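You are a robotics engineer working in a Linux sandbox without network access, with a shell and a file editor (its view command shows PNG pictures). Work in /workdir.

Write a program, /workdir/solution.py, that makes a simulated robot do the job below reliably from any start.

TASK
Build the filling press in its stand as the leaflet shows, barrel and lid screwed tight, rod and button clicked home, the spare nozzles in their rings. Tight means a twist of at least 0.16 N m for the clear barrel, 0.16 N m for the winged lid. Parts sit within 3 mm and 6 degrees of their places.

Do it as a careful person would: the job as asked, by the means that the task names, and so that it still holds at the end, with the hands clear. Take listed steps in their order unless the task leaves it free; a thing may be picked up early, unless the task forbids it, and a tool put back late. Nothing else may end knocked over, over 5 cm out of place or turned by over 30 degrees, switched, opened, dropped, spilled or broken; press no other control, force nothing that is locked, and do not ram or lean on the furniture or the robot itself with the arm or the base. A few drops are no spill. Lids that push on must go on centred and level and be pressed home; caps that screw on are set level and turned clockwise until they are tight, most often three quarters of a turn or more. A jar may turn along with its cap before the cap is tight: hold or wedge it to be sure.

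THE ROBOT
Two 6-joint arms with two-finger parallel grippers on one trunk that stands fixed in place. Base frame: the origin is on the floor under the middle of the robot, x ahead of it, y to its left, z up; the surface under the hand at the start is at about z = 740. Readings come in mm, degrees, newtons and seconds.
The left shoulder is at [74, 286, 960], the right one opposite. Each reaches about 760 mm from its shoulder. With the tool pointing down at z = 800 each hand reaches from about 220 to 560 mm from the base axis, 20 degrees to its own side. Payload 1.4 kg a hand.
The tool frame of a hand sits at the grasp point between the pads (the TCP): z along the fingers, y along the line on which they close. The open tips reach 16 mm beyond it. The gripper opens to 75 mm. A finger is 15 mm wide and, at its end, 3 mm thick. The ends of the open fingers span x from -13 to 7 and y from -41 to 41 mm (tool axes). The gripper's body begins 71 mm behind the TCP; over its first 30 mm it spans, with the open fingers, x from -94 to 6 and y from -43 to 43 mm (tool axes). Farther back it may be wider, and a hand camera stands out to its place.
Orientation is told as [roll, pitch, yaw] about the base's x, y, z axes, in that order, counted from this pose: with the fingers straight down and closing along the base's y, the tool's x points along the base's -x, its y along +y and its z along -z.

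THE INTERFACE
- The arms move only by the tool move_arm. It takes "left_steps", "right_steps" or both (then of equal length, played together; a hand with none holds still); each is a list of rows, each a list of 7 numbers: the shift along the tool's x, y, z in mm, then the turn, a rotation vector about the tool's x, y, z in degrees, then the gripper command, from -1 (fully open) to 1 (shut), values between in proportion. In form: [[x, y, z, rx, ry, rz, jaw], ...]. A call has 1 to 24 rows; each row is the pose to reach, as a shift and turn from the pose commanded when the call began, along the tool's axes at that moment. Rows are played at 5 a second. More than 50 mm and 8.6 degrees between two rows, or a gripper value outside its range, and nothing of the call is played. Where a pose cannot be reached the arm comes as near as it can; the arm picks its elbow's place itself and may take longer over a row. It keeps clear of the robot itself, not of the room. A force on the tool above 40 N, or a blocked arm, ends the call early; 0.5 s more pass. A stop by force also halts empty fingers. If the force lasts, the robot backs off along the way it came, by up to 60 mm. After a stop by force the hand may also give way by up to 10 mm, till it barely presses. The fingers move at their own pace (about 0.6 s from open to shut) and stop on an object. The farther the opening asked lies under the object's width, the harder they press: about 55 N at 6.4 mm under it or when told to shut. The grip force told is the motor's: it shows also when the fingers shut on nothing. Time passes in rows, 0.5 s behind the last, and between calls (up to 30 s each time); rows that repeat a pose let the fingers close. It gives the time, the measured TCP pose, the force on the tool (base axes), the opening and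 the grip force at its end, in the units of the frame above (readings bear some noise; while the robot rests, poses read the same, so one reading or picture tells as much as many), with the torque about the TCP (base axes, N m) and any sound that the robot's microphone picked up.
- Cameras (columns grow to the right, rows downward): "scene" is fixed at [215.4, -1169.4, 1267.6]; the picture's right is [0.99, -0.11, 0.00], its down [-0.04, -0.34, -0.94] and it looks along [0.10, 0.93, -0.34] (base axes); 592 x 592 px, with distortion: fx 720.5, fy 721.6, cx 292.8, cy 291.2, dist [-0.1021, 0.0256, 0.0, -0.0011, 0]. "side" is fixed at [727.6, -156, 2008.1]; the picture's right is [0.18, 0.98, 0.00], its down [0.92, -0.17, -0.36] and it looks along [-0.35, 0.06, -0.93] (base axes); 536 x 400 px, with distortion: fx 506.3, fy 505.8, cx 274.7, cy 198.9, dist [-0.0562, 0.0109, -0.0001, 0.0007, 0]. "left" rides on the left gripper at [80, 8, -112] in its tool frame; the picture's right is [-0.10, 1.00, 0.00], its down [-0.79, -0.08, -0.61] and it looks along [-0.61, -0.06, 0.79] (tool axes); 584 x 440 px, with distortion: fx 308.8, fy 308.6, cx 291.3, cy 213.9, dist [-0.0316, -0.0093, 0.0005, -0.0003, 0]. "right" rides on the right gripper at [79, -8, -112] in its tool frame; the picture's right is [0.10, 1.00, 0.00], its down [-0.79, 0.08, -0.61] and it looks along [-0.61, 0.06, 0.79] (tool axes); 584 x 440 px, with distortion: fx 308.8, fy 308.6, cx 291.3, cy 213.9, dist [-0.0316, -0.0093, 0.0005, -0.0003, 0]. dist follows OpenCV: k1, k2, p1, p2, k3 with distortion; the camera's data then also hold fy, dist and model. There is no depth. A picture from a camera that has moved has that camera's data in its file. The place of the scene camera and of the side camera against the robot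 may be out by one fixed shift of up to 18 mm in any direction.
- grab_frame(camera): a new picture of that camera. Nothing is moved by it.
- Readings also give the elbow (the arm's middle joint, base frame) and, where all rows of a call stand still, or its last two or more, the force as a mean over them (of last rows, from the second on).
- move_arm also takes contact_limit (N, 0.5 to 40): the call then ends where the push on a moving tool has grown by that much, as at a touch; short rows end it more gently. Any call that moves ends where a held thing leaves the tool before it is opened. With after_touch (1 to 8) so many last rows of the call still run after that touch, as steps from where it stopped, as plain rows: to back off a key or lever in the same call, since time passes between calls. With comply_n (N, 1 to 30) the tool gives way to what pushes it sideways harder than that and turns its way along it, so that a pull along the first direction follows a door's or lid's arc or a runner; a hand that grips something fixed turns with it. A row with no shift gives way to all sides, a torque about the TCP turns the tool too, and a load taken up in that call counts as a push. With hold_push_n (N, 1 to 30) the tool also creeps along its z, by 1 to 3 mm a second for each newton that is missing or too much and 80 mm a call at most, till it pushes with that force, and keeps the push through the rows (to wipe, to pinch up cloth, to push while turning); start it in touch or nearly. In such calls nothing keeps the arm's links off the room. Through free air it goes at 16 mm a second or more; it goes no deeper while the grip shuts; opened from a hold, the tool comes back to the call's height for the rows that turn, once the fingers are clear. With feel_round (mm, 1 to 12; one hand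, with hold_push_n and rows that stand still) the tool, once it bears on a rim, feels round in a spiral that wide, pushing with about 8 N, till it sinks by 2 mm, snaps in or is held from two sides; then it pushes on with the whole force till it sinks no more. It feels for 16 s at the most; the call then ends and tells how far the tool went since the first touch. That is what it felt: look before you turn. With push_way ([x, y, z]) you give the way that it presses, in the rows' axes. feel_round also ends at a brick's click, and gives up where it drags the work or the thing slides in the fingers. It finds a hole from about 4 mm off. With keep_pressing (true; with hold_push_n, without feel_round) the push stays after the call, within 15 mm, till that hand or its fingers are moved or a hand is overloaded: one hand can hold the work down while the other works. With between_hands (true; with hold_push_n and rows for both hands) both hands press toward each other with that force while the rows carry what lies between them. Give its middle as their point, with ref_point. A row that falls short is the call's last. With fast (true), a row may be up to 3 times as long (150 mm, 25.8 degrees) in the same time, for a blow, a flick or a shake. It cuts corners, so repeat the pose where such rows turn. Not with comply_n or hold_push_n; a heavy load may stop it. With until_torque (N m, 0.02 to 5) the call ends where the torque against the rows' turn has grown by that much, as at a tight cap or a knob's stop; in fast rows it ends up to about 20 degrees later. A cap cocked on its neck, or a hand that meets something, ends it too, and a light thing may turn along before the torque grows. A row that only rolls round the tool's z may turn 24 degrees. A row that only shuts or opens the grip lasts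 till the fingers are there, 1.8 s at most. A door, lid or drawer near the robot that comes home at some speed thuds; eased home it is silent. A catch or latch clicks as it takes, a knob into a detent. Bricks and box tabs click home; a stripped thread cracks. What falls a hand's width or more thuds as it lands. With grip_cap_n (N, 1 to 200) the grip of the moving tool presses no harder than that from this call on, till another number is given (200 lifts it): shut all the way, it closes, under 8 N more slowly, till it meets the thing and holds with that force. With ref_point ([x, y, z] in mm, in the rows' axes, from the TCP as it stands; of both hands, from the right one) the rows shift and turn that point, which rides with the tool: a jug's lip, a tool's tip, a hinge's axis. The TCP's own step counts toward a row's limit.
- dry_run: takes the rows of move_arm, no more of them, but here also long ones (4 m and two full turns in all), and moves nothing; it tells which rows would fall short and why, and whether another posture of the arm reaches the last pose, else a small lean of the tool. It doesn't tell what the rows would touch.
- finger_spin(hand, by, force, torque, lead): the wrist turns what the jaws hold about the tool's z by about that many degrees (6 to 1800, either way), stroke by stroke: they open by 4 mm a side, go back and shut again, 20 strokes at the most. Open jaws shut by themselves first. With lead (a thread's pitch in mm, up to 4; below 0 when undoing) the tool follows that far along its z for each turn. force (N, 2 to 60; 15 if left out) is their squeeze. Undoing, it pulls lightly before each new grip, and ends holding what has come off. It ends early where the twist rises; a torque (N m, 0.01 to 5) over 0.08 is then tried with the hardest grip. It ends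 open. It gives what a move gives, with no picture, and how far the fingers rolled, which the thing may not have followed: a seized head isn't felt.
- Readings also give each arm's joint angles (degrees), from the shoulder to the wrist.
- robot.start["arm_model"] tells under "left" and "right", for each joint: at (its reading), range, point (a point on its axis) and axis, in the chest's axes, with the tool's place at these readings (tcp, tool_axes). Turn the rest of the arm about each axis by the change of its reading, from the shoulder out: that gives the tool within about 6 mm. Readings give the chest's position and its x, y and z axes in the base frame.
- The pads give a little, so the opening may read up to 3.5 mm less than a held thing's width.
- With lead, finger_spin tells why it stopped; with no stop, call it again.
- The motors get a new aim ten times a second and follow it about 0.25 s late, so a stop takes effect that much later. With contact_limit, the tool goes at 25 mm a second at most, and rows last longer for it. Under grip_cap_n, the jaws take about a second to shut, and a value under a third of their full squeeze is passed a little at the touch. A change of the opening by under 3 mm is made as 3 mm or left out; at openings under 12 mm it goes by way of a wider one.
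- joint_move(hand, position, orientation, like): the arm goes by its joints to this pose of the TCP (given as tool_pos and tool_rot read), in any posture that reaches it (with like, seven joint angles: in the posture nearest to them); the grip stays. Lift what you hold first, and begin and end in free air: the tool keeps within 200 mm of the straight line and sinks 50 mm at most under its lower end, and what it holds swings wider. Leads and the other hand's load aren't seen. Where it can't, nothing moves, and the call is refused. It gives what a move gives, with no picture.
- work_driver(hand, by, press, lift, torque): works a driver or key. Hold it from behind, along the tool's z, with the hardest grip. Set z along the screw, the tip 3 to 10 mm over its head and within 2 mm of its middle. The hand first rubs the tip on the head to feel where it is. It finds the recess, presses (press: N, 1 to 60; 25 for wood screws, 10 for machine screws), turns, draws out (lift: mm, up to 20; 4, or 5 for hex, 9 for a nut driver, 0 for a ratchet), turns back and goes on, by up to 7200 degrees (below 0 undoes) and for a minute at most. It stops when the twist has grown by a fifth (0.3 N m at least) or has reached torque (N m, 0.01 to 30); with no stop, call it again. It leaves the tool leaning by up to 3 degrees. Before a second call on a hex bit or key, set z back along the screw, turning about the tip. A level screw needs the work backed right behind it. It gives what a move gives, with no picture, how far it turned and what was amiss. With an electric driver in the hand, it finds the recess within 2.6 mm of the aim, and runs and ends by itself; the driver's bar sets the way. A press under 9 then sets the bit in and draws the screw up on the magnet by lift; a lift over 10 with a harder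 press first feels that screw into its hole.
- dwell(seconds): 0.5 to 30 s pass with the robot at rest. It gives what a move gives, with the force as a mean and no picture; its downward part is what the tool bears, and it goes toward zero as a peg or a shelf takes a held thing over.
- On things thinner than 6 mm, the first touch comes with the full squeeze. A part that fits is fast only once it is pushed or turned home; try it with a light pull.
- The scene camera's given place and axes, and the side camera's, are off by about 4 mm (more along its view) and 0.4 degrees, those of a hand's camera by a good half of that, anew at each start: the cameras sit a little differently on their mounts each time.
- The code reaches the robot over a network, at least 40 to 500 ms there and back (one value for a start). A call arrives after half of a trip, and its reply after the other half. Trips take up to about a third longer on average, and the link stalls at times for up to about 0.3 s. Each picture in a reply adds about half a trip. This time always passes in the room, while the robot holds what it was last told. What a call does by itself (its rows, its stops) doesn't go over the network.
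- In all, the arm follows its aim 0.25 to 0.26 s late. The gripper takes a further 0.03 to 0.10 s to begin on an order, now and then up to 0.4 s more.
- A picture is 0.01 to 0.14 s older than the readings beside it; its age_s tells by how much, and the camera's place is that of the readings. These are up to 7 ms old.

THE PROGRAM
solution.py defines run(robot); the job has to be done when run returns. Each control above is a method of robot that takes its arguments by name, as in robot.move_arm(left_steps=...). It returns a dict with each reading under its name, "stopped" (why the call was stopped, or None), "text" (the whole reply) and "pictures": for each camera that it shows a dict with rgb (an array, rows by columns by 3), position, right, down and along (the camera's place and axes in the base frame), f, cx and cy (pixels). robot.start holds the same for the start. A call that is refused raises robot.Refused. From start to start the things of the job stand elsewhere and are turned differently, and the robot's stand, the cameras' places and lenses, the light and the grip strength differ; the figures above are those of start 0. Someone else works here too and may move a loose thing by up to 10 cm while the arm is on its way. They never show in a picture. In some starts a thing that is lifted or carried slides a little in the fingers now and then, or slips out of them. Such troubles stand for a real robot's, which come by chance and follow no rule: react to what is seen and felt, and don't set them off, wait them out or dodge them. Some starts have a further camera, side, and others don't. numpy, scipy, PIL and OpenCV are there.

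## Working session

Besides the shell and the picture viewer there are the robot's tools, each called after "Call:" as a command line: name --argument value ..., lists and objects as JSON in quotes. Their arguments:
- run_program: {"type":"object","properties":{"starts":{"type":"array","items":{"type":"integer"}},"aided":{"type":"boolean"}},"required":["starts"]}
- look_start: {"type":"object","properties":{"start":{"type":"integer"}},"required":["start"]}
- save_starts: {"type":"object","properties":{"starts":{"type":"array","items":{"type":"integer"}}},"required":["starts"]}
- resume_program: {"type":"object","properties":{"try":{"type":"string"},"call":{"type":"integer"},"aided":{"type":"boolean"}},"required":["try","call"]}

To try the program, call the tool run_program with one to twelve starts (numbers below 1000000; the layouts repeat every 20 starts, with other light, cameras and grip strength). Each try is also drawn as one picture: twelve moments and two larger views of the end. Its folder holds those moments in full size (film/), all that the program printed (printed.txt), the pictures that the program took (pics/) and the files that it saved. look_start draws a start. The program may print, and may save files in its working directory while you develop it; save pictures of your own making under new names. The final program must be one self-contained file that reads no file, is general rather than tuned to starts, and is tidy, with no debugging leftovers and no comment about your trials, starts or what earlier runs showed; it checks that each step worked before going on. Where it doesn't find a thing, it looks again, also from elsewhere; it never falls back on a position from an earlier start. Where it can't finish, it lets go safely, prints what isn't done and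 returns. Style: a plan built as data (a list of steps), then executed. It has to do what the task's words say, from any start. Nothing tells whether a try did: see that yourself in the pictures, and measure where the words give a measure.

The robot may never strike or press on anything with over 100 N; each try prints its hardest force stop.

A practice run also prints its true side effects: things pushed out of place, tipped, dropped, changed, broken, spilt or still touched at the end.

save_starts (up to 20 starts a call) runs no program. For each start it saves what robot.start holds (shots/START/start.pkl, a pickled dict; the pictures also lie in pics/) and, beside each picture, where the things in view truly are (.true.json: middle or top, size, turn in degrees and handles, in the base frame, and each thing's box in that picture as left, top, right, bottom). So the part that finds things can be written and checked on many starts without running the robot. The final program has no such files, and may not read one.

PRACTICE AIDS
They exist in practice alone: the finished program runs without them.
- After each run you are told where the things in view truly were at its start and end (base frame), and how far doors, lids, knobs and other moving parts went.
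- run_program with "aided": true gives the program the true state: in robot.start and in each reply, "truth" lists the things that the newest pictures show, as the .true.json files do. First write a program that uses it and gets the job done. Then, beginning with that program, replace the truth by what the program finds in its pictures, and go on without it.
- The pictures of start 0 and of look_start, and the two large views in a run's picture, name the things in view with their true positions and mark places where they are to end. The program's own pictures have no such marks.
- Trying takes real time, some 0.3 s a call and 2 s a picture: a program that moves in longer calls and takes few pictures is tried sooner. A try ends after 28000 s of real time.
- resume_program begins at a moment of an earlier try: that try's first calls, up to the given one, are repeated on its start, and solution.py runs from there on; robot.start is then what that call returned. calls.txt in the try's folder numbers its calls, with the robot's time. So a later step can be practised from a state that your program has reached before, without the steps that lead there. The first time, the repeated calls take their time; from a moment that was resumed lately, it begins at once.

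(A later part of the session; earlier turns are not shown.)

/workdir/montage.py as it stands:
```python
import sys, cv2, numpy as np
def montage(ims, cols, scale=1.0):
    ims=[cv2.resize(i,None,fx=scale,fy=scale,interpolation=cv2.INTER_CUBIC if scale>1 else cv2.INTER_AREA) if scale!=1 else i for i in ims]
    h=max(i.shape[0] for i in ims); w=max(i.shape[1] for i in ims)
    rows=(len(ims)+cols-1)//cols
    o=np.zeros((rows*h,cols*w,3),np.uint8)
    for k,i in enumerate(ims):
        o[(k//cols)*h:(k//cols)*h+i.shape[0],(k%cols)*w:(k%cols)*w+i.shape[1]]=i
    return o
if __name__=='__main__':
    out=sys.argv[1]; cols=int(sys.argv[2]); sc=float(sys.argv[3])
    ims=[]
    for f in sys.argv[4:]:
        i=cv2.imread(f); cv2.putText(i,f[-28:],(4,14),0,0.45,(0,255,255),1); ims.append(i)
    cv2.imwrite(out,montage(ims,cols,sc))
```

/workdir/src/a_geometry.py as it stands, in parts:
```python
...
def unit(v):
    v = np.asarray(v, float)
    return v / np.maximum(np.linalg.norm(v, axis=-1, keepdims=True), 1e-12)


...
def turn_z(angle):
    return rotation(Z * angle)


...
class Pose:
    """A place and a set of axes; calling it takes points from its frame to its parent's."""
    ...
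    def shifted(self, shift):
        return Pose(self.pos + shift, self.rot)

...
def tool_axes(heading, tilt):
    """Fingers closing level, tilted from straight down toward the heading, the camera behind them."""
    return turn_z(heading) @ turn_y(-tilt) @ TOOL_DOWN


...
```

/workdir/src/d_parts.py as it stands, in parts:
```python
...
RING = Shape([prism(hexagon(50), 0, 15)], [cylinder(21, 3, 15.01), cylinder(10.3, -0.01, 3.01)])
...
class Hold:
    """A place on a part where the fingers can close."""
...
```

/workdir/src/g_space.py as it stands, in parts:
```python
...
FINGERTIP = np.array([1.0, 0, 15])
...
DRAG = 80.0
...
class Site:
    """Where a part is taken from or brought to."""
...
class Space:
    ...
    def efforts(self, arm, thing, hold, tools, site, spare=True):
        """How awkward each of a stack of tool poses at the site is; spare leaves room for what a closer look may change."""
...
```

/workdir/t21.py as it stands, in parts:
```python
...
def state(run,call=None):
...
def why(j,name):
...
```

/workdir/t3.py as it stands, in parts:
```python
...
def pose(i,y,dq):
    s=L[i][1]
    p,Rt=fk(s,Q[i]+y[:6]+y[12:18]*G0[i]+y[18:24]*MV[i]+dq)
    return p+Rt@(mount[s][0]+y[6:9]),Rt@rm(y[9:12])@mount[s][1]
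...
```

```bash
cd /workdir && cat src/g_space.py src/d_parts.py
```

```text
# ---------------------------------------------------------------- keeping clear, and choosing grasps

GRIP_POINT = np.array([1.0, 0, 10])  # where a held part's axis passes between the pads
FINGERTIP = np.array([1.0, 0, 15])
FINGER_BALLS = np.array([(x, r, z, r) for z, r, xs in ((13.5, 1.8, (-3.5, 1, 5.5)), (5, 2.6, (-8, -2, 4.5)), (-8, 4, (-17, -7, 3)),
                                                       (-22, 6.5, (-26, -12, 1)), (-38, 10, (-35, -18, -2)), (-55, 13, (-45, -24, -4)))
                         for x in xs])
BODY_BALLS = np.array([(x, y, -84, 23) for x in (-76, -44, -12) for y in (-28, 0, 28)] +
                      [(-44, 0, -120, 45), (-44, 0, -166, 48), (20, 0, -115, 18), (50, 0, -115, 18), (80, 0, -112, 28)])
TRUNK = [box((-300, 168), (-600, 600), (0, 872)),
         *[prism([(arm_base(side) + turn_z(a)[:, 0] * 72)[:2] for a in range(15, 360, 30)], 0, 1000) for side in SIDES]]
OTHER_ARM = {side: box((0, 420), (-s * 330, -s * 700), (960, 1400)) for side, s in SIDES.items()}
TILTS = (-75, -60, -45, -30, -15, 0, 8, 15, 22, 30, 37, 45, 52, 60, 70, 90)
REGRASP_EFFORT = 2.0
DRAG = 80.0
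JOINT_RESERVE, JOINT_SPARE = np.array([8, 8, 2, 1.5, 9, 3]), np.array([8, 8, 36, 10, 12, 8])


def stack(poses):
    return Pose([p.pos for p in poses], [p.rot for p in poses])


def column(points):
    """The room that the points take up, down to below the table."""
    return Hull(np.r_[points, points * [1, 1, 0]])


def hand_balls(opening, load=None):
    """Rows of centre and radius, in the tool's frame, that cover the hand and what it holds."""
    balls = [BODY_BALLS, *[(FINGER_BALLS + [0, opening / 2, 0, 0]) * [1, s, 1, 1] for s in (-1, 1)]]
    if load:
        corners, middle = load.thing.shape.corners, load.thing.shape.centre[2]
        points = np.concatenate([corners + (middle - corners[:, 2:]) * Z * k for k in (0, 0.35, 0.7)])
        balls.append(np.c_[load.pose(points), np.zeros(len(points))])
    return np.concatenate(balls)


def clearance(tools, balls, obstacles, fingertips_low=False, floor=TABLE):
    """For each of a stack of tool poses, the least distance from the obstacles and the floor."""
    points = tools.pos[:, None] + balls[:, :3] @ tools.rot.transpose(0, 2, 1)
    gaps = points[..., 2] - floor + fingertips_low * np.select([balls[:, 2] > -10, balls[:, 0] < -60], [30, -8])
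    low, high = points.min((0, 1)) - 70, points.max((0, 1)) + 70
    for hull in obstacles:
        if (hull.corners.max(0) > low).all() and (hull.corners.min(0) < high).all():
            gaps = np.minimum(gaps, hull.distance(points))
    return (gaps - balls[:, 3]).min(1)


def reach_effort(arm, tools, spare):
    """How awkward each of a stack of tool poses is for the joints; infinite out of reach."""
    q = inverse(arm.side, tools) - arm.calibration.joint_error(arm.side, np.array([0, 35, 70, 50, 90, 0.0]))
    margins = joint_margins(q)
    effort = 3 * np.exp(-np.maximum(margins, 0) / 6).sum(-1) + ((q[..., 4] - 90) / 50) ** 2 + (q[..., 5] / 120) ** 2
    effort += 8 * spare * (np.clip(1 - (margins - JOINT_RESERVE) / JOINT_SPARE, 0, 1) ** 2).sum(-1)
    return np.where((margins > JOINT_RESERVE).all(-1), effort, np.inf)


def pose_effort(arm, tools, rise, balls, obstacles, spare, least_gap):
    """The same with the way up from each pose, and with how near the hand comes to the obstacles."""
    effort = np.maximum(reach_effort(arm, tools, spare), reach_effort(arm, tools.shifted(Z * rise), spare))
    within = np.isfinite(effort)
    if within.any():
        tools = Pose(tools.pos[within], tools.rot[within])
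        gap, from_trunk = clearance(tools, balls, obstacles, fingertips_low=True), clearance(tools, balls, TRUNK, floor=0)
        effort[within] += np.where(gap > least_gap, 5 * np.exp(-gap.clip(least_gap) / 5) + 4 * np.exp(-abs(from_trunk) / 12), np.inf)
    return effort


def route(arm, goal, obstacles):
    """Joint angles to pass through on a clear way to the goal, over the things and if need be nearer to the shoulder."""
    balls = hand_balls(arm.width, arm.load)

    def gaps(qs):
        return clearance(stack([arm.calibration.tool(arm.side, q) for q in qs]), balls, obstacles)

    def retreats(q):
        tool = arm.calibration.tool(arm.side, q)
        inward = unit((arm_base(arm.side) - tool.pos) * [1, 1, 0])
        options = [arm.reading_for(tool.shifted(Z * up + inward * back)) for up in (40, 80, 130, 180) for back in (0, 0.5 * up, -0.4 * up)]
        options += [q - [0, angle, 0, 0, 0, 0] for angle in (6, 12, 20, 30)]
        return [q, *np.clip(options, JOINT_MIN + 3, JOINT_MAX - 3)]

    def clear(first, last, *least):
        way = [first, *arm.between(first, last, 15)]
        return (gaps(way) > np.linspace(*least, len(way))).all()

    for wanted in (25.0, 10.0, 5.0):
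        ends = []
        for q, gap in zip((arm.q, goal), gaps([arm.q, goal])):
            least = min(gap - 3, wanted)
            ends.append([via for via in retreats(q) if gaps([via])[0] > wanted and clear(q, via, least, least)])
        pairs = sorted(itertools.product(*ends), key=lambda p: length(p[0] - arm.q) + length(p[1] - p[0]) + length(goal - p[1]))
        for first, last in pairs:
            if clear(first, last, wanted - 3, wanted - 3):
                return [first, last, goal]
    raise Trouble(f"the {arm.side} arm finds no clear way")


def grasp_pose(hold, spin, tilt):
    """The tool's pose on a part."""
    axes = tool_axes(spin, tilt)
    below = -min((axes @ (np.array([x, 0, 15.0]) - GRIP_POINT))[2] for x in (-5, 7))
    return Pose(Z * hold.fingertips, turn_x(180 * hold.from_below)) * Pose(Z * below - axes @ GRIP_POINT, axes)


@functools.cache
def grasp_poses(hold, spins):
    return stack([grasp_pose(hold, spin, tilt) for tilt in TILTS for spin in spins])


def upright(pose):
    return pose.axis[2] > 0.9


def end_for_end(shape, pose):
    return pose * Pose(Z * shape.high[2], turn_y(180))


def resting(shape, yaw, lean, point=np.zeros(3)):
    """The pose in which the shape touches the table, its middle over the point and its axis leaning toward the yaw."""
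    rot = turn_z(yaw) @ turn_y(lean)
    return Pose([*(point - rot @ shape.centre)[:2], TABLE - (shape.corners @ rot[2]).min()], rot)


def settled(thing, pose):
    """The nearest pose in which the thing rests on the table."""
    lean = min(thing.leans, key=lambda lean: abs(angle_between(pose.axis, Z) - lean))
    yaw = bearing(pose.axis) if lean % 180 else pose.yaw + lean
    return resting(thing.shape, yaw, lean, pose(thing.shape.centre))


@dataclass
class Load:
    thing: Thing
    hold: Hold
    pose: Pose     # in the tool's frame
    gripped: Pose  # the same as the fingers took it, or after it last slid


@dataclass
class Site:
    """Where a part is taken from or brought to."""
    pose: Pose
    rise: float = 50.0    # how far the hand comes and goes straight up
    touching: tuple = ()  # things that the fingers may come close to
    play: float = 20.0    # how much wider than the part the fingers open
    lean_effort: float = 0.5
    turn_step: int = 360  # the part may come there turned by any multiple of this
    swing: tuple = (0,)   # the clockwise turns that the hand must be able to give it there
    askew_effort: float = 0.0  # for any turn but a half or a whole one

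    def opening(self, hold):
        return min(hold.width + min(self.play, hold.play), OPEN)

    @property
    def turns(self):
        return np.arange(0, 360, self.turn_step)

    def weigh(self, efforts):
        """For each of the turns, which run along the last axis: the greatest effort within the swing about it."""
        steps = range(min(self.swing) // self.turn_step, max(self.swing) // self.turn_step + 1)
        return np.max([np.roll(efforts, k, -1) for k in steps], 0) + self.askew_effort * (self.turns % 180 > 0)


@dataclass
class Grasp:
    arm: Arm
    hold: Hold
    pose: Pose  # of the tool, in the part's frame
    site: Site

    @property
    def tool(self):
        return self.site.pose * self.pose

    @property
    def rise(self):
        return max(self.site.rise, self.hold.rise)

    @property
    def opening(self):
        return self.site.opening(self.hold)


def placings(load, site):
    """The tool poses that have the load at the site."""
    turns = site.turns if upright(site.pose) else [-bearing(load.pose.rot[1, [1, 0]] * [1, -1]) + half for half in (0, 180)]
    return [site.pose * Pose(rot=turn_z(turn)) * load.pose.inverse for turn in turns]


def nearest_placing(arm, site):
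    return min(placings(arm.load, site), key=lambda tool: length(tool.step_to(arm.tool)[3:]))


class Space:
    """What stands on the table, and how the hands get at it."""

    def __init__(self, things, arms):
        self.things, self.arms, self.rooms = things, arms, {}
        self.leaflets, self.known_table = [], None
        self.failures = []  # the grasps that did not work
        self.beyond = box((0, 1000), (-1000, 1000), (0, TABLE + 120))

    def note_table(self):
        """The table is known wherever a thing of the kit has stood. To the left of that, other people's things may stand."""
        points = [t.pose(t.shape.corners) for t in self.things.values() if t.pose]
        if self.known_table:
            points.append(self.known_table.corners[self.known_table.hull.vertices])
        self.known_table = column(np.concatenate(points))
        self.beyond = box((0, 1000), (self.known_table.corners[:, 1].max() + 45, 1000), (0, TABLE + 110))

    def room(self, thing):
        if self.rooms.get(thing, [None])[0] is not thing.pose:
            self.rooms[thing] = thing.pose, [column(thing.pose(solid.corners)) for solid in thing.shape.solids]
        return self.rooms[thing][1]

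    def obstacles(self, arm=None, without=()):
        hulls = [*TRUNK, self.beyond, *self.leaflets] + [h for t in self.things.values() if t.pose and t not in without for h in self.room(t)]
        return hulls + [OTHER_ARM[arm.side]] if arm else hulls

    def efforts(self, arm, thing, hold, tools, site, spare=True):
        """How awkward each of a stack of tool poses at the site is; spare leaves room for what a closer look may change."""
        balls, obstacles = hand_balls(site.opening(hold)), self.obstacles(arm, (thing, *site.touching))
        effort = pose_effort(arm, tools, max(site.rise, hold.rise), balls, obstacles, spare, -1.5 if hold.loose else 2.0 * spare)
        lean = np.degrees(np.arccos(np.clip(-tools.rot[:, 2, 2], -1, 1)))
        blind = bool(site.touching) & (tools.rot[:, 2, 0] > 0.2)  # leaning this way, the load hides its hole from the camera
        failed = sum((np.linalg.norm(tools.pos - grasp.tool.pos, axis=1) < 40) & ((tools.rot * grasp.tool.rot).sum((1, 2)) > 2.75)
                     for grasp in self.failures if grasp.arm is arm)
        return effort + site.lean_effort * (lean / 30) ** 2 + hold.effort + 4 * blind + 3 * failed

    def grasps(self, thing, site):
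        """For each arm, hold and tilt: the least effort of such a grasp at the site, and that grasp."""
        efforts, grasps = [], []
        for arm, hold in itertools.product(self.arms.values(), thing.holds):
            spins = hold.spins if abs(site.pose.axis[2]) > 0.9 else (0, 180)
            turned, index = np.unique(np.add.outer(spins, site.turns).ravel() % 360, return_inverse=True)
            effort = self.efforts(arm, thing, hold, site.pose * grasp_poses(hold, tuple(turned)), site).reshape(len(TILTS), -1)
            effort = site.weigh(effort[:, index.reshape(len(spins), -1)]).min(2)
            poses = grasp_poses(hold, spins)
            efforts += list(effort.min(1) + (0 if spins[0] in hold.spins else np.inf))
            grasps += [Grasp(arm, hold, Pose(poses.pos[k], poses.rot[k]), site)
                       for k in effort.argmin(1) + np.arange(len(TILTS)) * len(spins)]
        return np.array(efforts), grasps

    def free_spots(self, thing):
        """Points where the table is known to be there and bare, with room for the thing."""
        points = grid(400, 25) + [450, 0, TABLE]
        points = points[self.known_table.distance(points - Z * 50) < -10]
        gaps = np.min([hull.distance(points - Z * 50) for hull in self.obstacles(without=[thing])], 0)
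        spots = []
        for k in np.argsort(-gaps)[:(gaps > thing.shape.high[0] + 18).sum()]:
            if all(length(points[k] - spot) > 55 for spot, _ in spots):
                spots.append((points[k], gaps[k]))
        return spots

    def waysides(self, thing):
        """Sites where the thing can be put down for a new grasp, upright or lying."""
        sites = []
        for k, (spot, gap) in enumerate(self.free_spots(thing)):
            if thing.stands_well:
                sites.append(Site(resting(thing.shape, 37 * k, 0, spot), turn_step=thing.period or 15))
            if thing.lies_well and gap > thing.shape.radius + 10:
                sites += [Site(resting(thing.shape, 37 * k + yaw, thing.lying_lean, spot)) for yaw in (0, 120, 240)]
        return sites

    def next_carry(self, thing, goal):
        """The grasp and the destination of the first carry on the easiest way to the goal, if there is a way."""
        ends = [thing.pose] if thing.top_known else [thing.pose, end_for_end(thing.shape, thing.pose)]
        takes = [self.grasps(thing, Site(pose)) for pose in ends]
        take = np.array([efforts for efforts, _ in takes])
        sites, leave = [goal], self.grasps(thing, goal)[0][None]
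        onward = leave
        if (take + leave).min() > leave.min() + REGRASP_EFFORT:
            sites += self.waysides(thing)
            leave = np.array([self.grasps(thing, site)[0] for site in sites])
            for _ in range(2):
                remaining = (leave + onward.min(0)).min(1) + REGRASP_EFFORT
                onward = leave + np.r_[0, remaining[1:]][:, None]
        total = take + onward.min(0)
        if np.isinf(total.min()):
            return None, None
        end, kind = np.unravel_index(total.argmin(), total.shape)
        return takes[end][1][kind], sites[onward[:, kind].argmin()]

    def placing(self, arm, site):
        """The best tool pose that has the arm's load at the site, and its effort."""
        tools = placings(arm.load, site)
        efforts = site.weigh(self.efforts(arm, arm.load.thing, arm.load.hold, stack(tools), site, spare=False))
        return tools[efforts.argmin()], efforts.min()

    def best_stroke(self, thing, site, turn, firm):
        """The grasp in which a seated part can best be given a clockwise turn; firm asks for its first hold."""
        spins, best = tuple(range(0, 360, 15)), (0, None)
        steps = int(np.sign(turn)) * np.arange(min(int(abs(turn) / 15) + 2, 14))
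        for arm, hold in itertools.product(self.arms.values(), thing.holds):
            efforts = self.efforts(arm, thing, hold, site.pose * grasp_poses(hold, spins), site).reshape(len(TILTS), -1)
            for (tilt, effort), spin in itertools.product(zip(TILTS, efforts), hold.spins):
                ahead = effort[(spin // 15 - steps) % len(spins)]
                ahead = ahead[np.cumprod(np.isfinite(ahead)) > 0]
                merit = (1 / (6 + ahead[1:] + 100 * firm * hold.effort)).sum() * (1 if arm.parked else 1.3) / (10 + ahead[:1].sum())
                if merit > best[0] and tilt >= 0 and not hold.from_below:
                    best = merit, Grasp(arm, hold, grasp_pose(hold, spin, tilt), site)
        return best[1]

    # ------------------------------------------------------------ parts that no proper grasp suits

    def loose_grasps(self, thing):
        """Pinches in any heading, the easiest first; a part that cannot be taken lying is pinched so that the hand can tip it up."""
        corners, middle = thing.pose(thing.shape.corners), thing.pose(thing.shape.centre)
        options = []
        for arm, heading, bank in itertools.product(self.arms.values(), range(0, 360, 15), (0, -10, 10, -20, 20)):
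            way = turn_z(heading)[:, 1]
            across = (corners - middle) @ way
            hold = Hold(round(np.ptp(across)), round(max(middle[2] - TABLE - 10, 4)), play=14, loose=True)
            if hold.width < OPEN - 10:
                raised = TABLE + abs(np.radians(bank)) * (hold.width + hold.play) / 2
                foot = Pose([*(middle + way * (across.max() + across.min()) / 2)[:2], raised], turn_z(heading) @ turn_x(bank))
                tools = foot * grasp_poses(hold, (0,))
                efforts = self.efforts(arm, thing, hold, tools, Site(foot, lean_effort=0.1)) + (hold.width + abs(bank)) / 3
                if not thing.lies_well:
                    efforts += [min(angle_between(rotation(way * (tilt - end)) @ thing.pose.axis, Z) for end in range(-55, 56, 22)) / 3
                                for tilt in TILTS]
                options += [(effort, Grasp(arm, hold, thing.pose.inverse * Pose(pos, rot), Site(thing.pose)))
                            for effort, pos, rot in zip(efforts, tools.pos, tools.rot) if np.isfinite(effort)]
        return [grasp for _, grasp in sorted(options, key=lambda option: option[0])]

    def letting_down(self, arm):
        """The tool pose, if any, that has the load just over a free spot and as nearly as can be upright, or lying if it lies well."""
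        thing, held = arm.load.thing, arm.load.pose
        axes = np.array([tool_axes(heading, tilt) for tilt in range(-75, 76, 5) for heading in range(0, 360, 30)])
        amiss = abs(np.degrees(np.arccos(np.clip(axes[:, 2] @ held.axis, -1, 1))) - (thing.lying_lean if thing.lies_well else 0))
        feet = np.c_[(axes @ held(thing.shape.centre))[:, :2], (axes[:, 2] @ held(thing.shape.corners).T).min(1)]
        best = np.inf, None
        for (spot, gap), drop in itertools.product(self.free_spots(thing)[:8], (2, 10, 18)):
            tools = Pose(spot + Z * drop - feet, axes)
            efforts = self.efforts(arm, thing, arm.load.hold, tools, Site(Pose(spot), lean_effort=0.3), spare=False)
            efforts += amiss / (12 if thing.lies_well else 3) + drop / 4 + 200 / gap
            if efforts.min() < best[0]:
                best = efforts.min(), Pose(tools.pos[efforts.argmin()], axes[efforts.argmin()])
        return best[1]

    def best_drag(self, thing):
        """The arm, the pose in which its shut fingertips rest on the part, and the shift that draws it to a better place."""
        corners, middle = thing.pose(thing.shape.corners), thing.pose(thing.shape.centre)
        others, best = self.obstacles(without=[thing]), (np.inf, None)
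        axes = np.array([tool_axes(heading, tilt) @ turn_z(roll) for heading in range(0, 360, 10)
                         for tilt in range(0, 66, 5) for roll in (-90, 0, 90)])
        for arm, heading in itertools.product(self.arms.values(), range(0, 360, 20)):
            way = turn_z(heading)[:, 0]
            gaps = [min(hull.distance(corners + way * far).min() for hull in others) for far in np.linspace(0, DRAG, 6)]
            end = middle + way * DRAG
            if min(gaps) < min(gaps[0], 8) - 1 or self.known_table.distance(end * [1, 1, 0] + Z * (TABLE - 50)) > 0:
                continue
            point = np.r_[(middle + way * 0.6 * thing.shape.high[1])[:2], corners[:, 2].max()]
            tools = Pose(point - axes @ FINGERTIP, axes)
            efforts = np.maximum(*(self.efforts(arm, thing, Hold(0, 0, play=0), tools.shifted(way * far), Site(thing.pose, 35))
                                   for far in (0, DRAG)))
            efforts += abs(length((end - arm_base(arm.side))[:2]) - 400) / 5 - min(gaps[-1], 50) / 5
            if efforts.min() < best[0]:
                best = efforts.min(), (arm, Pose(tools.pos[efforts.argmin()], axes[efforts.argmin()]), way * DRAG)
        return best[1]


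# ---------------------------------------------------------------- the gripper

def finger_shape(sign):
    """One finger, a little oversize, with its pad at y = 0."""
    sections = [(15.5, -5.5, 0, 3.5), (-8, -22, 0, 7.5), (-55, -55, 2.5, 25), (-72, -60, 2.5, 25)]
    corners = [[(x, sign * y, z) for x in (far, 8) for y in (inner, outer)] for z, far, inner, outer in sections]
    return Shape([Hull(a + b) for a, b in zip(corners, corners[1:])])


FINGERS = {sign: finger_shape(sign) for sign in (-1, 1)}
PALM = Shape([box((-94, 9), (-48, 48), (-100, -58))])


def gripper_shapes(tool, width):
    return [(PALM, tool)] + [(FINGERS[sign], tool * Pose(Y * sign * width / 2)) for sign in FINGERS]


# ---------------------------------------------------------------- the kit; each shape stands on z = 0

POCKET_X, POCKET_FLOOR, RING_XS = -51.0, 44.0, {"green nozzle": 8.0, "pink nozzle": 50.0}
STAND = Shape(
    [box((-89.7, 89.7), (-44.7, 44.7), (3, 17)), box((POCKET_X - 34, POCKET_X + 34), (-34, 34), (16, POCKET_FLOOR)),
     prism(hexagon(58.5, POCKET_X), 43, 50), box((-15, 73), (-20, 20), (16, POCKET_FLOOR)), box((-5, 5), (-5, 5), (0, 4))],
    [prism(hexagon(51.2, POCKET_X), POCKET_FLOOR, 50.01), cylinder(13.8, 17, POCKET_FLOOR + 0.01, POCKET_X),
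     *[cylinder(10.2, 17, POCKET_FLOOR + 0.01, x) for x in RING_XS.values()]],
    [circle_points(17.9, POCKET_FLOOR, x) for x in RING_XS.values()])
ROD_HOLE = np.array([66.0, 0, 4])
BLOCK = Shape([box((-88, 88), (-25, 25), (0, 4)), box((-88, 88), (-20, 20), (3, 32))],
              [cylinder(7.3, 4, 32.01, ROD_HOLE[0]), *[cylinder(10, 4, 32.01, x) for x in (-66, -22, 22)]])
NOZZLE = Shape([Lathe([(0, 0), (4, 0), (10.2, 24), (13.3, 24), (13.3, 38), (8.4, 38), (8.4, 24), (0, 24)])])
RING = Shape([prism(hexagon(50), 0, 15)], [cylinder(21, 3, 15.01), cylinder(10.3, -0.01, 3.01)])
BARREL = Shape([Tube(20.15, 17.3, 100)], clear=True)
PISTON = Shape([Lathe([(0, 0), (15.7, 0), (16.65, 1), (16.65, 10.3), (15.2, 11.5), (9, 11.5), (9, 22.7), (6.2, 22.7), (6.2, 11.5), (0, 11.5)])])
ROD = Shape([Lathe([(0, 0), (3.9, 0), (3.9, 10), (5.93, 10), (5.93, 98), (3.9, 98), (3.9, 108), (0, 108)])])
LID = Shape([Lathe([(21, 0), (24.4, 0), (24.4, 15), (11, 15), (11, 23), (6.7, 23), (6.7, 12), (21, 12)]),
             *[prism([(s * x, y) for x, w in ((22, 8), (40.5, 8), (44, 6.5), (45.5, 3)) for y in (-w, w)], 9.5, 15) for s in (-1, 1)]])
BUTTON = Shape([Lathe([(0, 0), (8.5, 0), (8.5, 14), (16.75, 14), (16.75, 23), (9, 24.5), (0, 25)])])


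@dataclass(frozen=True)
class Hold:
    """A place on a part where the fingers can close."""
    width: float
    fingertips: float                        # the height on the part down to which they reach
    spins: tuple = tuple(range(0, 360, 15))  # the headings on the part along which the hand may lie
    effort: float = 0.0
    from_below: bool = False                 # whether the hand comes from the part's lower end
    rise: float = 0.0                        # the least way up that gets the fingers clear of the part
    play: float = 20.0                       # how much wider than the part the fingers open at most
    loose: bool = False                      # whether the part may turn as the fingers close


@dataclass(eq=False)
class Thing:
    name: str
    shape: Shape
    colour: tuple             # its shares of red, green and blue; none if it is clear or mirrors
    leans: tuple = (0,)       # the leans of its axis at which it can rest on the table, the usual one first
    period: int = 0           # the least turn about its axis after which it looks the same; 0 if it is round
    holds: tuple = ()
    force: float = 25.0       # of the grip
    stands_well: bool = True
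    lies_well: bool = False
    pose: Pose = None         # None while it is held or not found
    top_known: bool = True    # whether the pose has the right one of two like ends for its top
    mixed_up: bool = False    # whether track of its like ends has ever been lost
    confirmed: bool = False   # whether it has just been found again where it was

    @property
    def lying_lean(self):
        return next(lean for lean in self.leans if lean % 180)

    def note_found(self, pose):
        """The barrel's ends look alike, and so do the rod's: which is which stays known only if it is found as it was left."""
        middle, former = self.shape.centre, self.pose
        self.confirmed = bool(former) and length((former(middle) - pose(middle))[:2]) < 15 and abs(former.axis @ pose.axis) > 0.9
        if self.shape is BARREL or self.shape is ROD and pose.axis[2] < 0.9:
            self.top_known &= self.confirmed
            self.mixed_up |= not self.confirmed
            if self.top_known and former.axis @ pose.axis < 0:
                pose = end_for_end(self.shape, pose)
        self.pose = pose


def kit():
    wood, orange, grey = (0.43, 0.36, 0.21), (0.57, 0.29, 0.14), (0.35, 0.36, 0.29)
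    nozzles = {"green": (0.24, 0.52, 0.24), "pink": (0.47, 0.26, 0.27), "yellow": (0.49, 0.42, 0.09)}
    lid_holds = (*[Hold(48.8, 3.5, (spin, spin + 180)) for spin in range(-30, 31, 15)],
                 *[Hold(22, 16.5, (spin, spin + 180), effort=4) for spin in range(0, 180, 15)])
    ring_holds = (Hold(50, 7.5, tuple(range(30, 360, 60))), Hold(57.5, 7.5, (0, 180), effort=6))
    barrel_middle = Hold(40.8, 50, effort=0.3, rise=60)
    barrel_holds = (Hold(40.8, 70), barrel_middle, Hold(40.8, 30, from_below=True), replace(barrel_middle, from_below=True))
    nozzle_holds = (Hold(26.6, 26.5), Hold(26.6, 34.5, from_below=True))
    things = [Thing("stand", STAND, wood, period=360),
              Thing("block", BLOCK, wood, period=180),
              Thing("ring", RING, orange, (0, 180, 90), 60, ring_holds, 35),
              Thing("lid", LID, orange, (0, 180), 180, lid_holds, 200),
              Thing("button", BUTTON, orange, (0, 180, 59), 0, (Hold(33.5, 12),), 200),
              Thing("piston", PISTON, grey, (0, 180, 123), 0, (Hold(18, 14, play=11),)),
              Thing("barrel", BARREL, (), (90, 0), 0, barrel_holds, 35, lies_well=True),
              *[Thing(f"{name} nozzle", NOZZLE, colour, (0, 69, 180), 0, nozzle_holds, stands_well=False, lies_well=True)
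                for name, colour in nozzles.items()],
              Thing("rod", ROD, (), (90, 0), 0, (Hold(12, 80),), 200, stands_well=False, lies_well=True)]
    return {thing.name: thing for thing in things}
```

```bash
cd /workdir && grep -H -A2 "dragged" runs/*/log.txt | grep -v "locate" | sed -e 's/array//g' -e 's/  */ /g' | cut -c1-210 | tail -40; grep -H " drag " runs/*/log.txt | cut -c1-170 | tail; ls runs/058_start84/film | head -20; ls runs/058_start84/pics | head -50 | tr '\n' ' '
```

```text
runs/037_start4/log.txt:136 dragged [ 3.95 2.26 -0.98] [-65.38 -44.03 -11.66] ([768.0, -90.0, 747.0], [740.0, 755.0], 1.0, 0)
runs/037_start4/log.txt-157 find ring [0.75 0.33 0.31] (([ 720.79, -115.43, 765. ]), 90) ([738.0, -121.0, 765.0], [727.0, 803.0], -52.0, 90)
--
runs/040_start24/log.txt:144 dragged [ 3.46 1.14 -0.41] [-66.4 -44.71 -12.07] ([768.0, -90.0, 747.0], [740.0, 755.0], 1.0, 0)
runs/040_start24/log.txt-165 find ring [0.73 0.3 0.27] (([ 725.75, -115.85, 765. ]), 90) ([741.0, -121.0, 765.0], [727.0, 803.0], -49.0, 90)
--
runs/040_start4/log.txt:136 dragged [ 5.54 3.08 -0.96] [-65.81 -44.21 -11.57] ([768.0, -90.0, 747.0], [740.0, 755.0], 1.0, 0)
runs/040_start4/log.txt-157 find ring [0.77 0.31 0.26] (([ 730.12, -111.43, 765. ]), 90) ([747.0, -119.0, 765.0], [727.0, 803.0], -47.0, 90)
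--
runs/044_start4/log.txt:132 dragged [ 3.63 1.96 -0.78] [-66.25 -44.13 -11.46] ([768.0, -90.0, 747.0], [740.0, 755.0], 1.0, 0)
runs/044_start4/log.txt-153 find ring [0.75 0.39 0.34] (([ 723.09, -116.62, 765. ]), 90) ([741.0, -121.0, 765.0], [727.0, 803.0], -56.0, 90)
--
runs/044_start44/log.txt:138 dragged [ 3.68 1.57 -0.33] [-66.92 -45.64 -11.52] ([768.0, -90.0, 747.0], [740.0, 755.0], 1.0, 0)
runs/044_start44/log.txt-159 find ring [0.84 0.6 0.26] (([ 694.52, -137.26, 747.5 ]), 180) ([710.0, -143.0, 747.0], [740.0, 755.0], -85.0, 180)
--
runs/046_start64/log.txt:135 dragged [ 4.37 1.6 -0.49] [-66.36 -44.37 -11.44] ([768.0, -90.0, 747.0], [740.0, 755.0], 1.0, 0)
runs/046_start64/log.txt-156 find ring [0.76 0.35 0.33] (([ 730.37, -112.97, 765. ]), 90) ([746.0, -119.0, 765.0], [727.0, 803.0], -51.0, 90)
--
runs/049_start64/log.txt:166 dragged [ 3.95 1.9 -0.84] [-66.4 -44.38 -10.99] ([768.0, -90.0, 747.0], [740.0, 755.0], 1.0, 0)
runs/049_start64/log.txt-187 find ring [0.76 0.37 0.32] (([ 729.32, -112.26, 765. ]), 90) ([746.0, -119.0, 765.0], [727.0, 803.0], -50.0, 90)
--
runs/052_start64/log.txt:145 dragged [ 3.1 1.5 -0.24] [-67.12 -45.18 -11.42] ([768.0, -90.0, 747.0], [740.0, 755.0], 1.0, 0)
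runs/052_start64/log.txt-166 find ring [0.75 0.39 0.38] (([ 726.46, -112.46, 765. ]), 90) ([743.0, -120.0, 765.0], [727.0, 803.0], -55.0, 90)
--
runs/058_start84/log.txt:140 dragged [4.31 1.37 0.26] [-65.68 -44.86 -11.18] ([768.0, -90.0, 747.0], [740.0, 755.0], 1.0, 0)
runs/058_start84/log.txt-161 find ring [0.79 0.26 0. ] (([ 728.29, -113.78, 765. ]), 90) ([746.0, -120.0, 765.0], [727.0, 803.0], -45.0, 90)
runs/037_start4/log.txt:128 drag ring right [727.61 -96.27 765.61] 45 [-61.28 -51.42   0.  ]
runs/040_start24/log.txt:137 drag ring right [728.18 -96.6  765.61] 45 [-61.28 -51.42   0.  ]
runs/040_start4/log.txt:129 drag ring right [727.58 -94.62 765.61] 45 [-61.28 -51.42   0.  ]
runs/044_start4/log.txt:124 drag ring right [727.01 -97.73 765.61] 45 [-61.28 -51.42   0.  ]
runs/044_start44/log.txt:128 drag ring right [728.49 -95.18 765.61] 45 [-61.28 -51.42   0.  ]
runs/046_start64/log.txt:127 drag ring right [727.85 -94.91 765.61] 45 [-61.28 -51.42   0.  ]
runs/049_start64/log.txt:156 drag ring right [727.66 -94.83 765.61] 45 [-61.28 -51.42   0.  ]
runs/052_start64/log.txt:134 drag ring right [727.78 -94.37 765.61] 45 [-61.28 -51.42   0.  ]
runs/058_start84/log.txt:132 drag ring right [727.76 -95.9  765.61] 45 [-61.28 -51.42   0.  ]
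00_0s.png
01_40s.png
02_84s.png
03_174s.png
04_243s.png
05_336s.png
06_465s.png
07_636s.png
08_827s.png
09_1018s.png
10_1193s.png
11_1334s.png
000_left.json 000_left.png 000_right.json 000_right.png 000_scene.json 000_scene.png 000_side.json 000_side.png 006_left.json 006_left.png 009_left.json 009_left.png 013_left.json 013_left.png 016_left.json 016_left.png 020_left.json 020_left.png 023_left.json 023_left.png 027_left.json 027_left.png 030_left.json 030_left.png 034_left.json 034_left.png 038_left.json 038_left.png 041_left.json 041_left.png 045_left.json 045_left.png 050_right.json 050_right.png 053_right.json 053_right.png 057_right.json 057_right.png 060_right.json 060_right.png 064_right.json 064_right.png 067_right.json 067_right.png 071_right.json 071_right.png 074_right.json 074_right.png 078_right.json 078_right.png 
```

```bash
cd /workdir && cat x_resume.py x_e1.py t21.py; head -30 lay.py; cat src/a_geometry.py
```

```text
import glob,os
def restore(robot,run,call,rebuild=False):
    """Job as it was in runs/<run> after that call"""
    d='/workdir/runs/'+run; V,start,T=pickle.load(open(sorted(glob.glob(d+'/s[0-9]*.pkl'),key=lambda f:int(os.path.basename(f)[1:-4]))[0] if not os.path.exists(d+'/origin') else open(d+'/origin').read(),'rb'))
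    open('origin','w').write(open(d+'/origin').read() if os.path.exists(d+'/origin') else sorted(glob.glob(d+'/s[0-9]*.pkl'),key=lambda f:int(os.path.basename(f)[1:-4]))[0])
    V=[View(dict(pic,rgb=cv2.imdecode(png,1)),side,q,Pose(*cam),[(s,Pose(*p)) for s,p in zip([PALM,FINGERS[-1],FINGERS[1]],bl)]) for side,q,cam,bl,pic,png in V]
    spy=Spy(robot); now=spy.start; spy.start=start; j=Job(spy); spy.calls=call; spy.truth.update(T)
    for a in j.arms.values():
        if f'{a.side}_tool_pos' in now: a.note(now)
    P=lambda p:p and Pose(*p)
    if rebuild:
        lf,ta=j.look_from,Arm.take_aim; j.look_from=lambda places:V; Arm.take_aim=lambda s:None; j.survey(); del j.look_from; Arm.take_aim=ta
        for a in j.arms.values(): a.aim=a.q
        return j
    S=pickle.load(open(f'{d}/st{call}.pkl','rb')); j.calibration.values=S['values']; j.overview=V; j.brightness=table_brightness(TABLE_MIDDLE,120,V); j.calibration.update(V); spy.truth.update(S['truth'])
    for n,p in S['poses'].items(): j.things[n].pose=P(p)
    j.seated.update({j.things[n]:P(p) for n,p in S['seated'].items()})
    j.brought.update({j.things[n]:P(p) for n,p in S['brought'].items()}); j.to_do=S['to_do']; j.things['barrel'].top_known=S['top']
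    for s,(aim,op,load) in S['arms'].items():
        a=j.arms[s]; a.aim,a.opening=aim,op
        if f'{s}_tool_pos' not in now: a.note(spy.dwell(seconds=0.5))
        if load: t=j.things[load[0]]; a.load=Load(t,t.holds[load[1]] if isinstance(load[1],int) else Hold(*load[1]),P(load[2]),P(load[2]))
    j.space.leaflets=[Hull(c) for c in S['leaflets']]; j.space.known_table=Hull(S['table']); j.space.note_table()
    return j
def go_on(j,n=99):
    try:
        j.to_do=j.to_do[:n]; j.work(); j.stand_clear(); print('done',SPY.calls)
    except Exception as e: log(traceback.format_exc()); print('FAILED',repr(e),SPY.calls)
def run(robot):
    j=restore(robot,'056_start25',855)
    rod=j.things['rod']; rod.mixed_up=True; rod.top_known=False
    j.to_do=j.to_do[:1]
    go_on(j)
from surv import *
import dev
def state(run,call=None):
    d='runs/'+run
    if call is None: call=max(int(os.path.basename(f)[2:-4]) for f in glob.glob(d+'/st*.pkl'))
    V,start,T=pickle.load(open(sorted(glob.glob(d+'/s[0-9]*.pkl'),key=lambda f:int(os.path.basename(f)[1:-4]))[0],'rb'))
    class R: pass
    r=R(); r.start=start; dev.log=lambda *a,**k:None
    j=Job(r); S=pickle.load(open(f'{d}/st{call}.pkl','rb')); P=lambda p:p and Pose(*p)
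    j.calibration.values=S['values']
    for n,p in S['poses'].items(): j.things[n].pose=P(p)
    j.seated.update({j.things[n]:P(p) for n,p in S['seated'].items()})
    j.things['barrel'].top_known=S['top']
    for s,(aim,op,load) in S['arms'].items():
        a=j.arms[s]; a.aim=a.q=aim; a.opening=a.width=op
        if load: t=j.things[load[0]]; a.load=Load(t,t.holds[load[1]] if isinstance(load[1],int) else Hold(*load[1]),P(load[2]),P(load[2])); a.width=a.load.hold.width
    j.space.leaflets=[Hull(c) for c in S['leaflets']]; j.space.known_table=Hull(S['table']); j.space.note_table()
    return j
def why(j,name):
    t=j.things[name]; site=Site(t.pose); print(name,t.pose(t.shape.centre),round(angle_between(t.pose.axis,Z)))
    for arm in j.arms.values():
      for hold in t.holds:
        spins=hold.spins if abs(site.pose.axis[2])>0.9 else (0,180)
        tools=site.pose*grasp_poses(hold,spins)
        for spare in (True,False):
            r=np.maximum(reach_effort(arm,tools,spare),reach_effort(arm,tools.shifted(Z*50),spare)); ok=np.isfinite(r)
            if ok.any():
                for play in (20,10):
                    gap=clearance(Pose(tools.pos[ok],tools.rot[ok]),hand_balls(hold.width+play),j.space.obstacles(arm,(t,)),True)
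                    k=np.nonzero(ok)[0][gap.argmax()]
                    print(' ',arm.side,hold.fingertips,'spare',spare,'play',play,'reach',ok.sum(),'best gap %.1f'%gap.max(),'tilt',TILTS[k//len(spins)],'spin',spins[k%len(spins)])
if __name__=='__main__':
    j=state(sys.argv[1])
    for n in sys.argv[2:]: why(j,n.replace('_',' '))
from surv import *
def truth(k):
    T={}
    for f in glob.glob(f"shots/{k}/pics/*.true.json"):
        j=json.load(open(f)); j=j.get('things',j) if isinstance(j,dict) else j
        for t in j: T[NAMES.get(t['name'],t['name'])]=t
    return T
if __name__=='__main__':
    ims=[]
    for k in range(20):
        T=truth(k); im=np.full((330,400,3),255,np.uint8)
        px=lambda p:(np.array([200-p[1]/2.4+10,345-(p[0]-130)/2.3])).astype(int)
        for n,t in T.items():
            c=np.array(t['centre'],float); s=t.get('size',[20,20,20])
            col={'green nozzle':(0,160,0),'pink nozzle':(200,100,255),'yellow nozzle':(0,200,220),'ring':(0,80,220),'lid':(0,0,200),'button':(0,120,255),'piston':(120,0,120),'barrel':(200,150,0),'stand':(40,90,140),'block':(60,120,170),'rod':(0,0,0)}.get(n,(150,150,150))
            if n=='barrel': s=[100,41]
            pts=np.array([px(c+turn_z(t['yaw'])@[a*s[0]/2,b*s[1]/2,0]) for a,b in((1,1),(1,-1),(-1,-1),(-1,1))])
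            cv2.polylines(im,[pts],True,col,2 if col!=(150,150,150) else 1)
            if n=='stand': cv2.circle(im,tuple(px(c+turn_z(t['yaw'])@[-41,0,0]).tolist()),9,col,1)
            if t.get('tilt',0)>20 and n!='barrel' and col!=(150,150,150): cv2.putText(im,str(round(t['tilt'])),tuple(px(c).tolist()),0,.4,(0,0,0))
        for s in (1,-1): cv2.circle(im,tuple(px([150,300*s]).tolist()),4,(0,0,0),-1)
        cv2.putText(im,str(k),(3,14),0,.5,(0,0,0)); cv2.rectangle(im,(0,0),(399,329),(0,0,0))
        ims.append(im)
    cv2.imwrite('v/lay.png',np.vstack([np.hstack(ims[i:i+5]) for i in range(0,20,5)]))
    print(truth(2)['yellow nozzle'],truth(2)['leaflet'],truth(2)['barrel'])
"""Builds the filling press in its stand with a two-armed robot.

The hands first photograph the table. From those pictures the program works out how far the
arms truly are from their readings and where the parts lie. It then carries out PLAN: each part
is measured from close by, picked up, measured again in the fingers, set in its place and checked.
Lengths are in mm, angles in degrees, forces in N and torques in N m.
"""
import contextlib
import copy
import functools
import itertools
from dataclasses import dataclass, replace

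import cv2
import numpy as np
from scipy.fft import fft2, ifft2
from scipy.linalg import block_diag
from scipy.sparse import coo_matrix
from scipy.sparse.csgraph import connected_components
from scipy.spatial import ConvexHull, distance_matrix
from scipy.spatial.transform import Rotation

TABLE = 740.0
X, Y, Z = np.eye(3)


# ---------------------------------------------------------------- geometry

def unit(v):
    v = np.asarray(v, float)
    return v / np.maximum(np.linalg.norm(v, axis=-1, keepdims=True), 1e-12)


def length(v):
    return float(np.linalg.norm(v))


def wrap(angle, period=360.0):
    return (angle + period / 2) % period - period / 2


def bearing(v):
    return float(np.degrees(np.arctan2(v[1], v[0])))


def angle_between(a, b):
    return float(np.degrees(np.arccos(np.clip(unit(a) @ unit(b), -1, 1))))


def rotation(vector):
    return cv2.Rodrigues(np.radians(np.asarray(vector, float)))[0]


def rotation_vector(matrix):
    return Rotation.from_matrix(matrix).as_rotvec(degrees=True)


def turn_x(angle):
    return rotation(X * angle)


def turn_y(angle):
    return rotation(Y * angle)


def turn_z(angle):
    return rotation(Z * angle)


def turn_onto(a, b):
    """The smallest rotation that takes direction a to direction b."""
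    return rotation(unit(np.cross(a, b)) * angle_between(a, b))


def cross_matrix(v):
    return np.cross(v[..., None, :], -np.eye(3))


class Pose:
    """A place and a set of axes; calling it takes points from its frame to its parent's."""

    def __init__(self, pos=(0, 0, 0), rot=np.eye(3)):
        self.pos, self.rot = np.array(pos, float), np.array(rot, float)

    def __call__(self, points):
        return np.asarray(points, float) @ self.rot.T + self.pos

    def __mul__(self, other):
        return Pose(self(other.pos), self.rot @ other.rot)

    @property
    def inverse(self):
        return Pose(-self.pos @ self.rot, self.rot.T)

    @property
    def axis(self):
        return self.rot[:, 2]

    @property
    def yaw(self):
        return bearing(self.rot[:, 0])

    def shifted(self, shift):
        return Pose(self.pos + shift, self.rot)

    def moved(self, step):
        """Shifted by step[:3] and turned about its own origin by step[3:], in the parent's axes."""
        return Pose(self.pos + step[:3], rotation(step[3:]) @ self.rot)

    def step_to(self, other):
        return np.r_[other.pos - self.pos, rotation_vector(other.rot @ self.rot.T)]

    def turned_about(self, point, rot):
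        return Pose(point + rot @ (self.pos - point), rot @ self.rot)


# ---------------------------------------------------------------- the arm

SIDES = {"left": 1, "right": -1}
TOOL_DOWN = np.diag([-1.0, 1.0, -1.0])
JOINT_MIN = np.array([-148, -88, 22, -88, 2, -118.0])
JOINT_MAX = np.array([173, 118, 175, 88, 178, 118.0])
JOINT_STIFFNESS = np.array([80, 80, 80, 10.5, 10.5, 10.5]) * np.pi / 180  # N m per degree
SHOULDER_OUT, UPPER_ARM, FOREARM, FOREARM_OFFSET, WRIST = 20.0, 264.0, 245.0, 60.0, 74.0
TCP_FROM_WRIST = np.array([44.2, 0, 166.3])
LINK_MASSES = np.array([1.2, 1.0, 0.45, 0.9])


def arm_base(side):
    return np.array([60.0, 300.0 * SIDES[side], 960.0])


def read_pose(reply, side):
    turn = Rotation.from_euler("xyz", reply[f"{side}_tool_rot"], degrees=True).as_matrix()
    return Pose(reply[f"{side}_tool_pos"], turn @ TOOL_DOWN)


def tool_axes(heading, tilt):
    """Fingers closing level, tilted from straight down toward the heading, the camera behind them."""
    return turn_z(heading) @ turn_y(-tilt) @ TOOL_DOWN


def arm_chain(side, q):
    """The tool's pose, and a point and the direction of each joint's axis."""
    s = SIDES[side]
    rot = turn_z(-s * q[0])
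    points, axes = [arm_base(side), arm_base(side) + rot[:, 0] * SHOULDER_OUT], [-s * Z]
    for angle, link in zip(q[1:4], ([0, 0, UPPER_ARM], [-FOREARM_OFFSET, 0, FOREARM], [0, 0, WRIST])):
        rot = rot @ turn_y(angle)
        axes.append(rot[:, 1])
        points.append(points[-1] + rot @ link)
    axes.append(-s * rot[:, 0])
    rot = rot @ turn_x(-s * (q[4] - 90)) @ turn_z(-s * q[5])
    axes.append(-s * rot[:, 2])
    points.append(points[-1])
    return Pose(points[-1] + rot @ TCP_FROM_WRIST, rot), np.array(points), np.array(axes)


def forward(side, q):
    return arm_chain(side, q)[0]


def inverse(side, tool):
    """The joint angles for a tool pose, or for a stack of them; beyond reach the elbow comes out straight."""
    s = SIDES[side]
    wx, wy, wz = np.moveaxis(tool.pos - tool.rot @ TCP_FROM_WRIST - arm_base(side), -1, 0)
    swing = np.arctan2(wy, wx)
    (xx, xy, xz), (yx, yy, yz), (_, _, zz) = np.moveaxis(tool.rot, (-2, -1), (0, 1))
    cos, sin = np.cos(swing), np.sin(swing)
    pitch = np.arctan2(cos * xz + sin * yz, zz) % (2 * np.pi)
    out = np.hypot(wx, wy) - SHOULDER_OUT - WRIST * np.sin(pitch)
    up = wz - WRIST * np.cos(pitch)
    fore = np.hypot(FOREARM, FOREARM_OFFSET)
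    bend = np.arccos(np.clip((out ** 2 + up ** 2 - UPPER_ARM ** 2 - fore ** 2) / (2 * UPPER_ARM * fore), -1, 1))
    shoulder = np.arctan2(out, up) - np.arctan2(fore * np.sin(bend), UPPER_ARM + fore * np.cos(bend))
    elbow = bend + np.arctan2(FOREARM_OFFSET, FOREARM)
    sideways = np.arcsin(np.clip(sin * xz - cos * yz, -1, 1))
    roll = np.arctan2(cos * yx - sin * xx, cos * yy - sin * xy)
    return np.degrees(np.stack([-s * swing, shoulder, elbow, pitch - shoulder - elbow, np.pi / 2 - s * sideways, -s * roll], -1))


def weight_torques(side, q):
    """What the arm's own weight loads each joint with."""
    tool, points, axes = arm_chain(side, q)
    centres = np.r_[(points[1:4] + points[2:5]) / 2, [points[4] + tool.axis * 50]]
    carried = np.arange(6)[:, None] <= [1, 2, 3, 5]
    arms = ((centres - points[:, None]) * (LINK_MASSES * carried)[..., None]).sum(1)
    return (np.cross(arms, -9.81e-3 * Z) * axes).sum(1)


def joint_margins(q):
    return np.minimum(q - JOINT_MIN, JOINT_MAX - q)
```

```bash
cd /workdir && cat dev.py surv.py | head -40; cat > t56.py <<'E'
from t21 import *
j=state('058_start84',132)
ring=j.things['ring']; print(ring.pose.pos, ring.pose.yaw)
arm=j.arms['right']; way=unit([-61,-51,0]); middle=ring.pose(RING.centre)
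for share in (0.6,0.3,0.0):
  for roll in (-90,0,90):
    ok=[]
    for tilt in range(0,71,5):
        axes=np.array([tool_axes(h,tilt)@turn_z(roll) for h in range(0,360,10)])
        point=np.r_[(middle+way*share*25)[:2],755-4]
        tools=Pose(point-axes@FINGERTIP,axes)
        e=np.maximum(*(j.space.efforts(arm,ring,Hold(0,0,play=0),tools.shifted(way*far),Site(ring.pose,35)) for far in (0,DRAG)))
        if np.isfinite(e.min()): ok.append((tilt,int(e.argmin())*10,round(float(e.min()),1)))
    print(share,roll,ok)
why(j,'ring')
E
python3 t56.py
```

```text
import glob,pickle,os,sys
_src=''.join(open(f).read() for f in sorted(glob.glob('/workdir/src/[a-y]_*.py')))
exec(compile(_src,'sol','exec'))
from montage import montage
np.set_printoptions(linewidth=200,suppress=True,precision=2)
def overlay(view,items,scale=3,pad=25,flip=True,gamma=0.7,crop=True):
    pts=[view.project(p(shown_edges(s,p,view,[i for i in items if i[0] is not s or i[1] is not p])[:,:3])) for s,p in items]
    a=np.concatenate(pts) if crop else np.zeros((0,2))
    if len(a): lo=np.maximum(a.min(0)-pad,0).astype(int); hi=np.minimum(a.max(0)+pad,view.size).astype(int)
    else: lo=np.zeros(2,int); hi=view.size
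    im=view.rgb[lo[1]:hi[1],lo[0]:hi[0],::-1]; im=(255*(im/255.)**gamma).astype(np.uint8)
    im=cv2.resize(im,None,fx=scale,fy=scale,interpolation=cv2.INTER_CUBIC)
    for k,P in enumerate(pts):
        for u in P:
            c=tuple(np.round(((u-lo)+.5)*scale-.5).astype(int).tolist()); cv2.circle(im,c,1 if scale>=3 else 0,[(255,0,0),(255,255,0),(255,0,255),(0,255,255)][k%4],-1)
    return cv2.rotate(im,cv2.ROTATE_180) if flip else im
def fitto(im,w,h):
    s=min(w/im.shape[1],h/im.shape[0]); return cv2.resize(im,None,fx=s,fy=s,interpolation=cv2.INTER_AREA)
from dev import *
import json,time
NAMES={'press stand':'stand','drying block':'block','nozzle ring':'ring','clear barrel':'barrel','plunger rod':'rod','winged lid':'lid','thumb button':'button','piston':'piston','green nozzle':'green nozzle','pink nozzle':'pink nozzle','yellow nozzle':'yellow nozzle'}
def rawsurvey(d):
    if os.path.exists(d+'/log.pkl'):
        start,log=pickle.load(open(d+'/log.pkl','rb')); T={}
        for r in [start]+[g for *_,g in log]:
            for t in r.get('truth',[]): T[NAMES.get(t['name'],t['name'])]=t
        R=[(s,inverse(s,read_pose(o,s)),g['pictures'][s]) for s,aim,o1,o,g in log]
    else: R,start,T=pickle.load(open(d+'/survey.pkl','rb'))
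    if not T:
        for f in glob.glob(f"shots/{int(d.split('start')[1])%20}/pics/*.true.json"):
            j=json.load(open(f)); j=j.get('things',j) if isinstance(j,dict) else j
            for t in j: T[NAMES.get(t['name'],t['name'])]=t
    cal=Calibration(start)
    return cal,[View(p,s,q,cal.camera(s,q)[0],gripper_shapes(cal.tool(s,q),75)) for s,q,p in R],T
def loadsurvey(d):
    cal,V,T=rawsurvey(d); f=d+'/cal2.pkl'
    if os.path.exists(f):
        cal.values,cal.information,cams,pts=pickle.load(open(f,'rb')); cal.prior=cal.values
        for v,c in zip(V,cams): v.move_to(Pose(*c))
    else:
[751.63 -83.76 740.  ] 1.6146803672772188
0.6 -90 []
0.6 0 []
0.6 90 []
0.3 -90 []
0.3 0 []
0.3 90 []
0.0 -90 []
0.0 0 []
0.0 90 []
ring [751.63 -83.76 747.5 ] 0
  right 7.5 spare True play 20 reach 2 best gap -45.7 tilt 70 spin 30
  right 7.5 spare True play 10 reach 2 best gap -45.7 tilt 70 spin 30
  right 7.5 spare False play 20 reach 2 best gap -45.7 tilt 70 spin 30
  right 7.5 spare False play 10 reach 2 best gap -45.7 tilt 70 spin 30
  right 7.5 spare True play 20 reach 2 best gap -45.7 tilt 70 spin 0
  right 7.5 spare True play 10 reach 2 best gap -45.7 tilt 70 spin 0
  right 7.5 spare False play 20 reach 2 best gap -45.7 tilt 70 spin 0
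  right 7.5 spare False play 10 reach 2 best gap -45.7 tilt 70 spin 0
```

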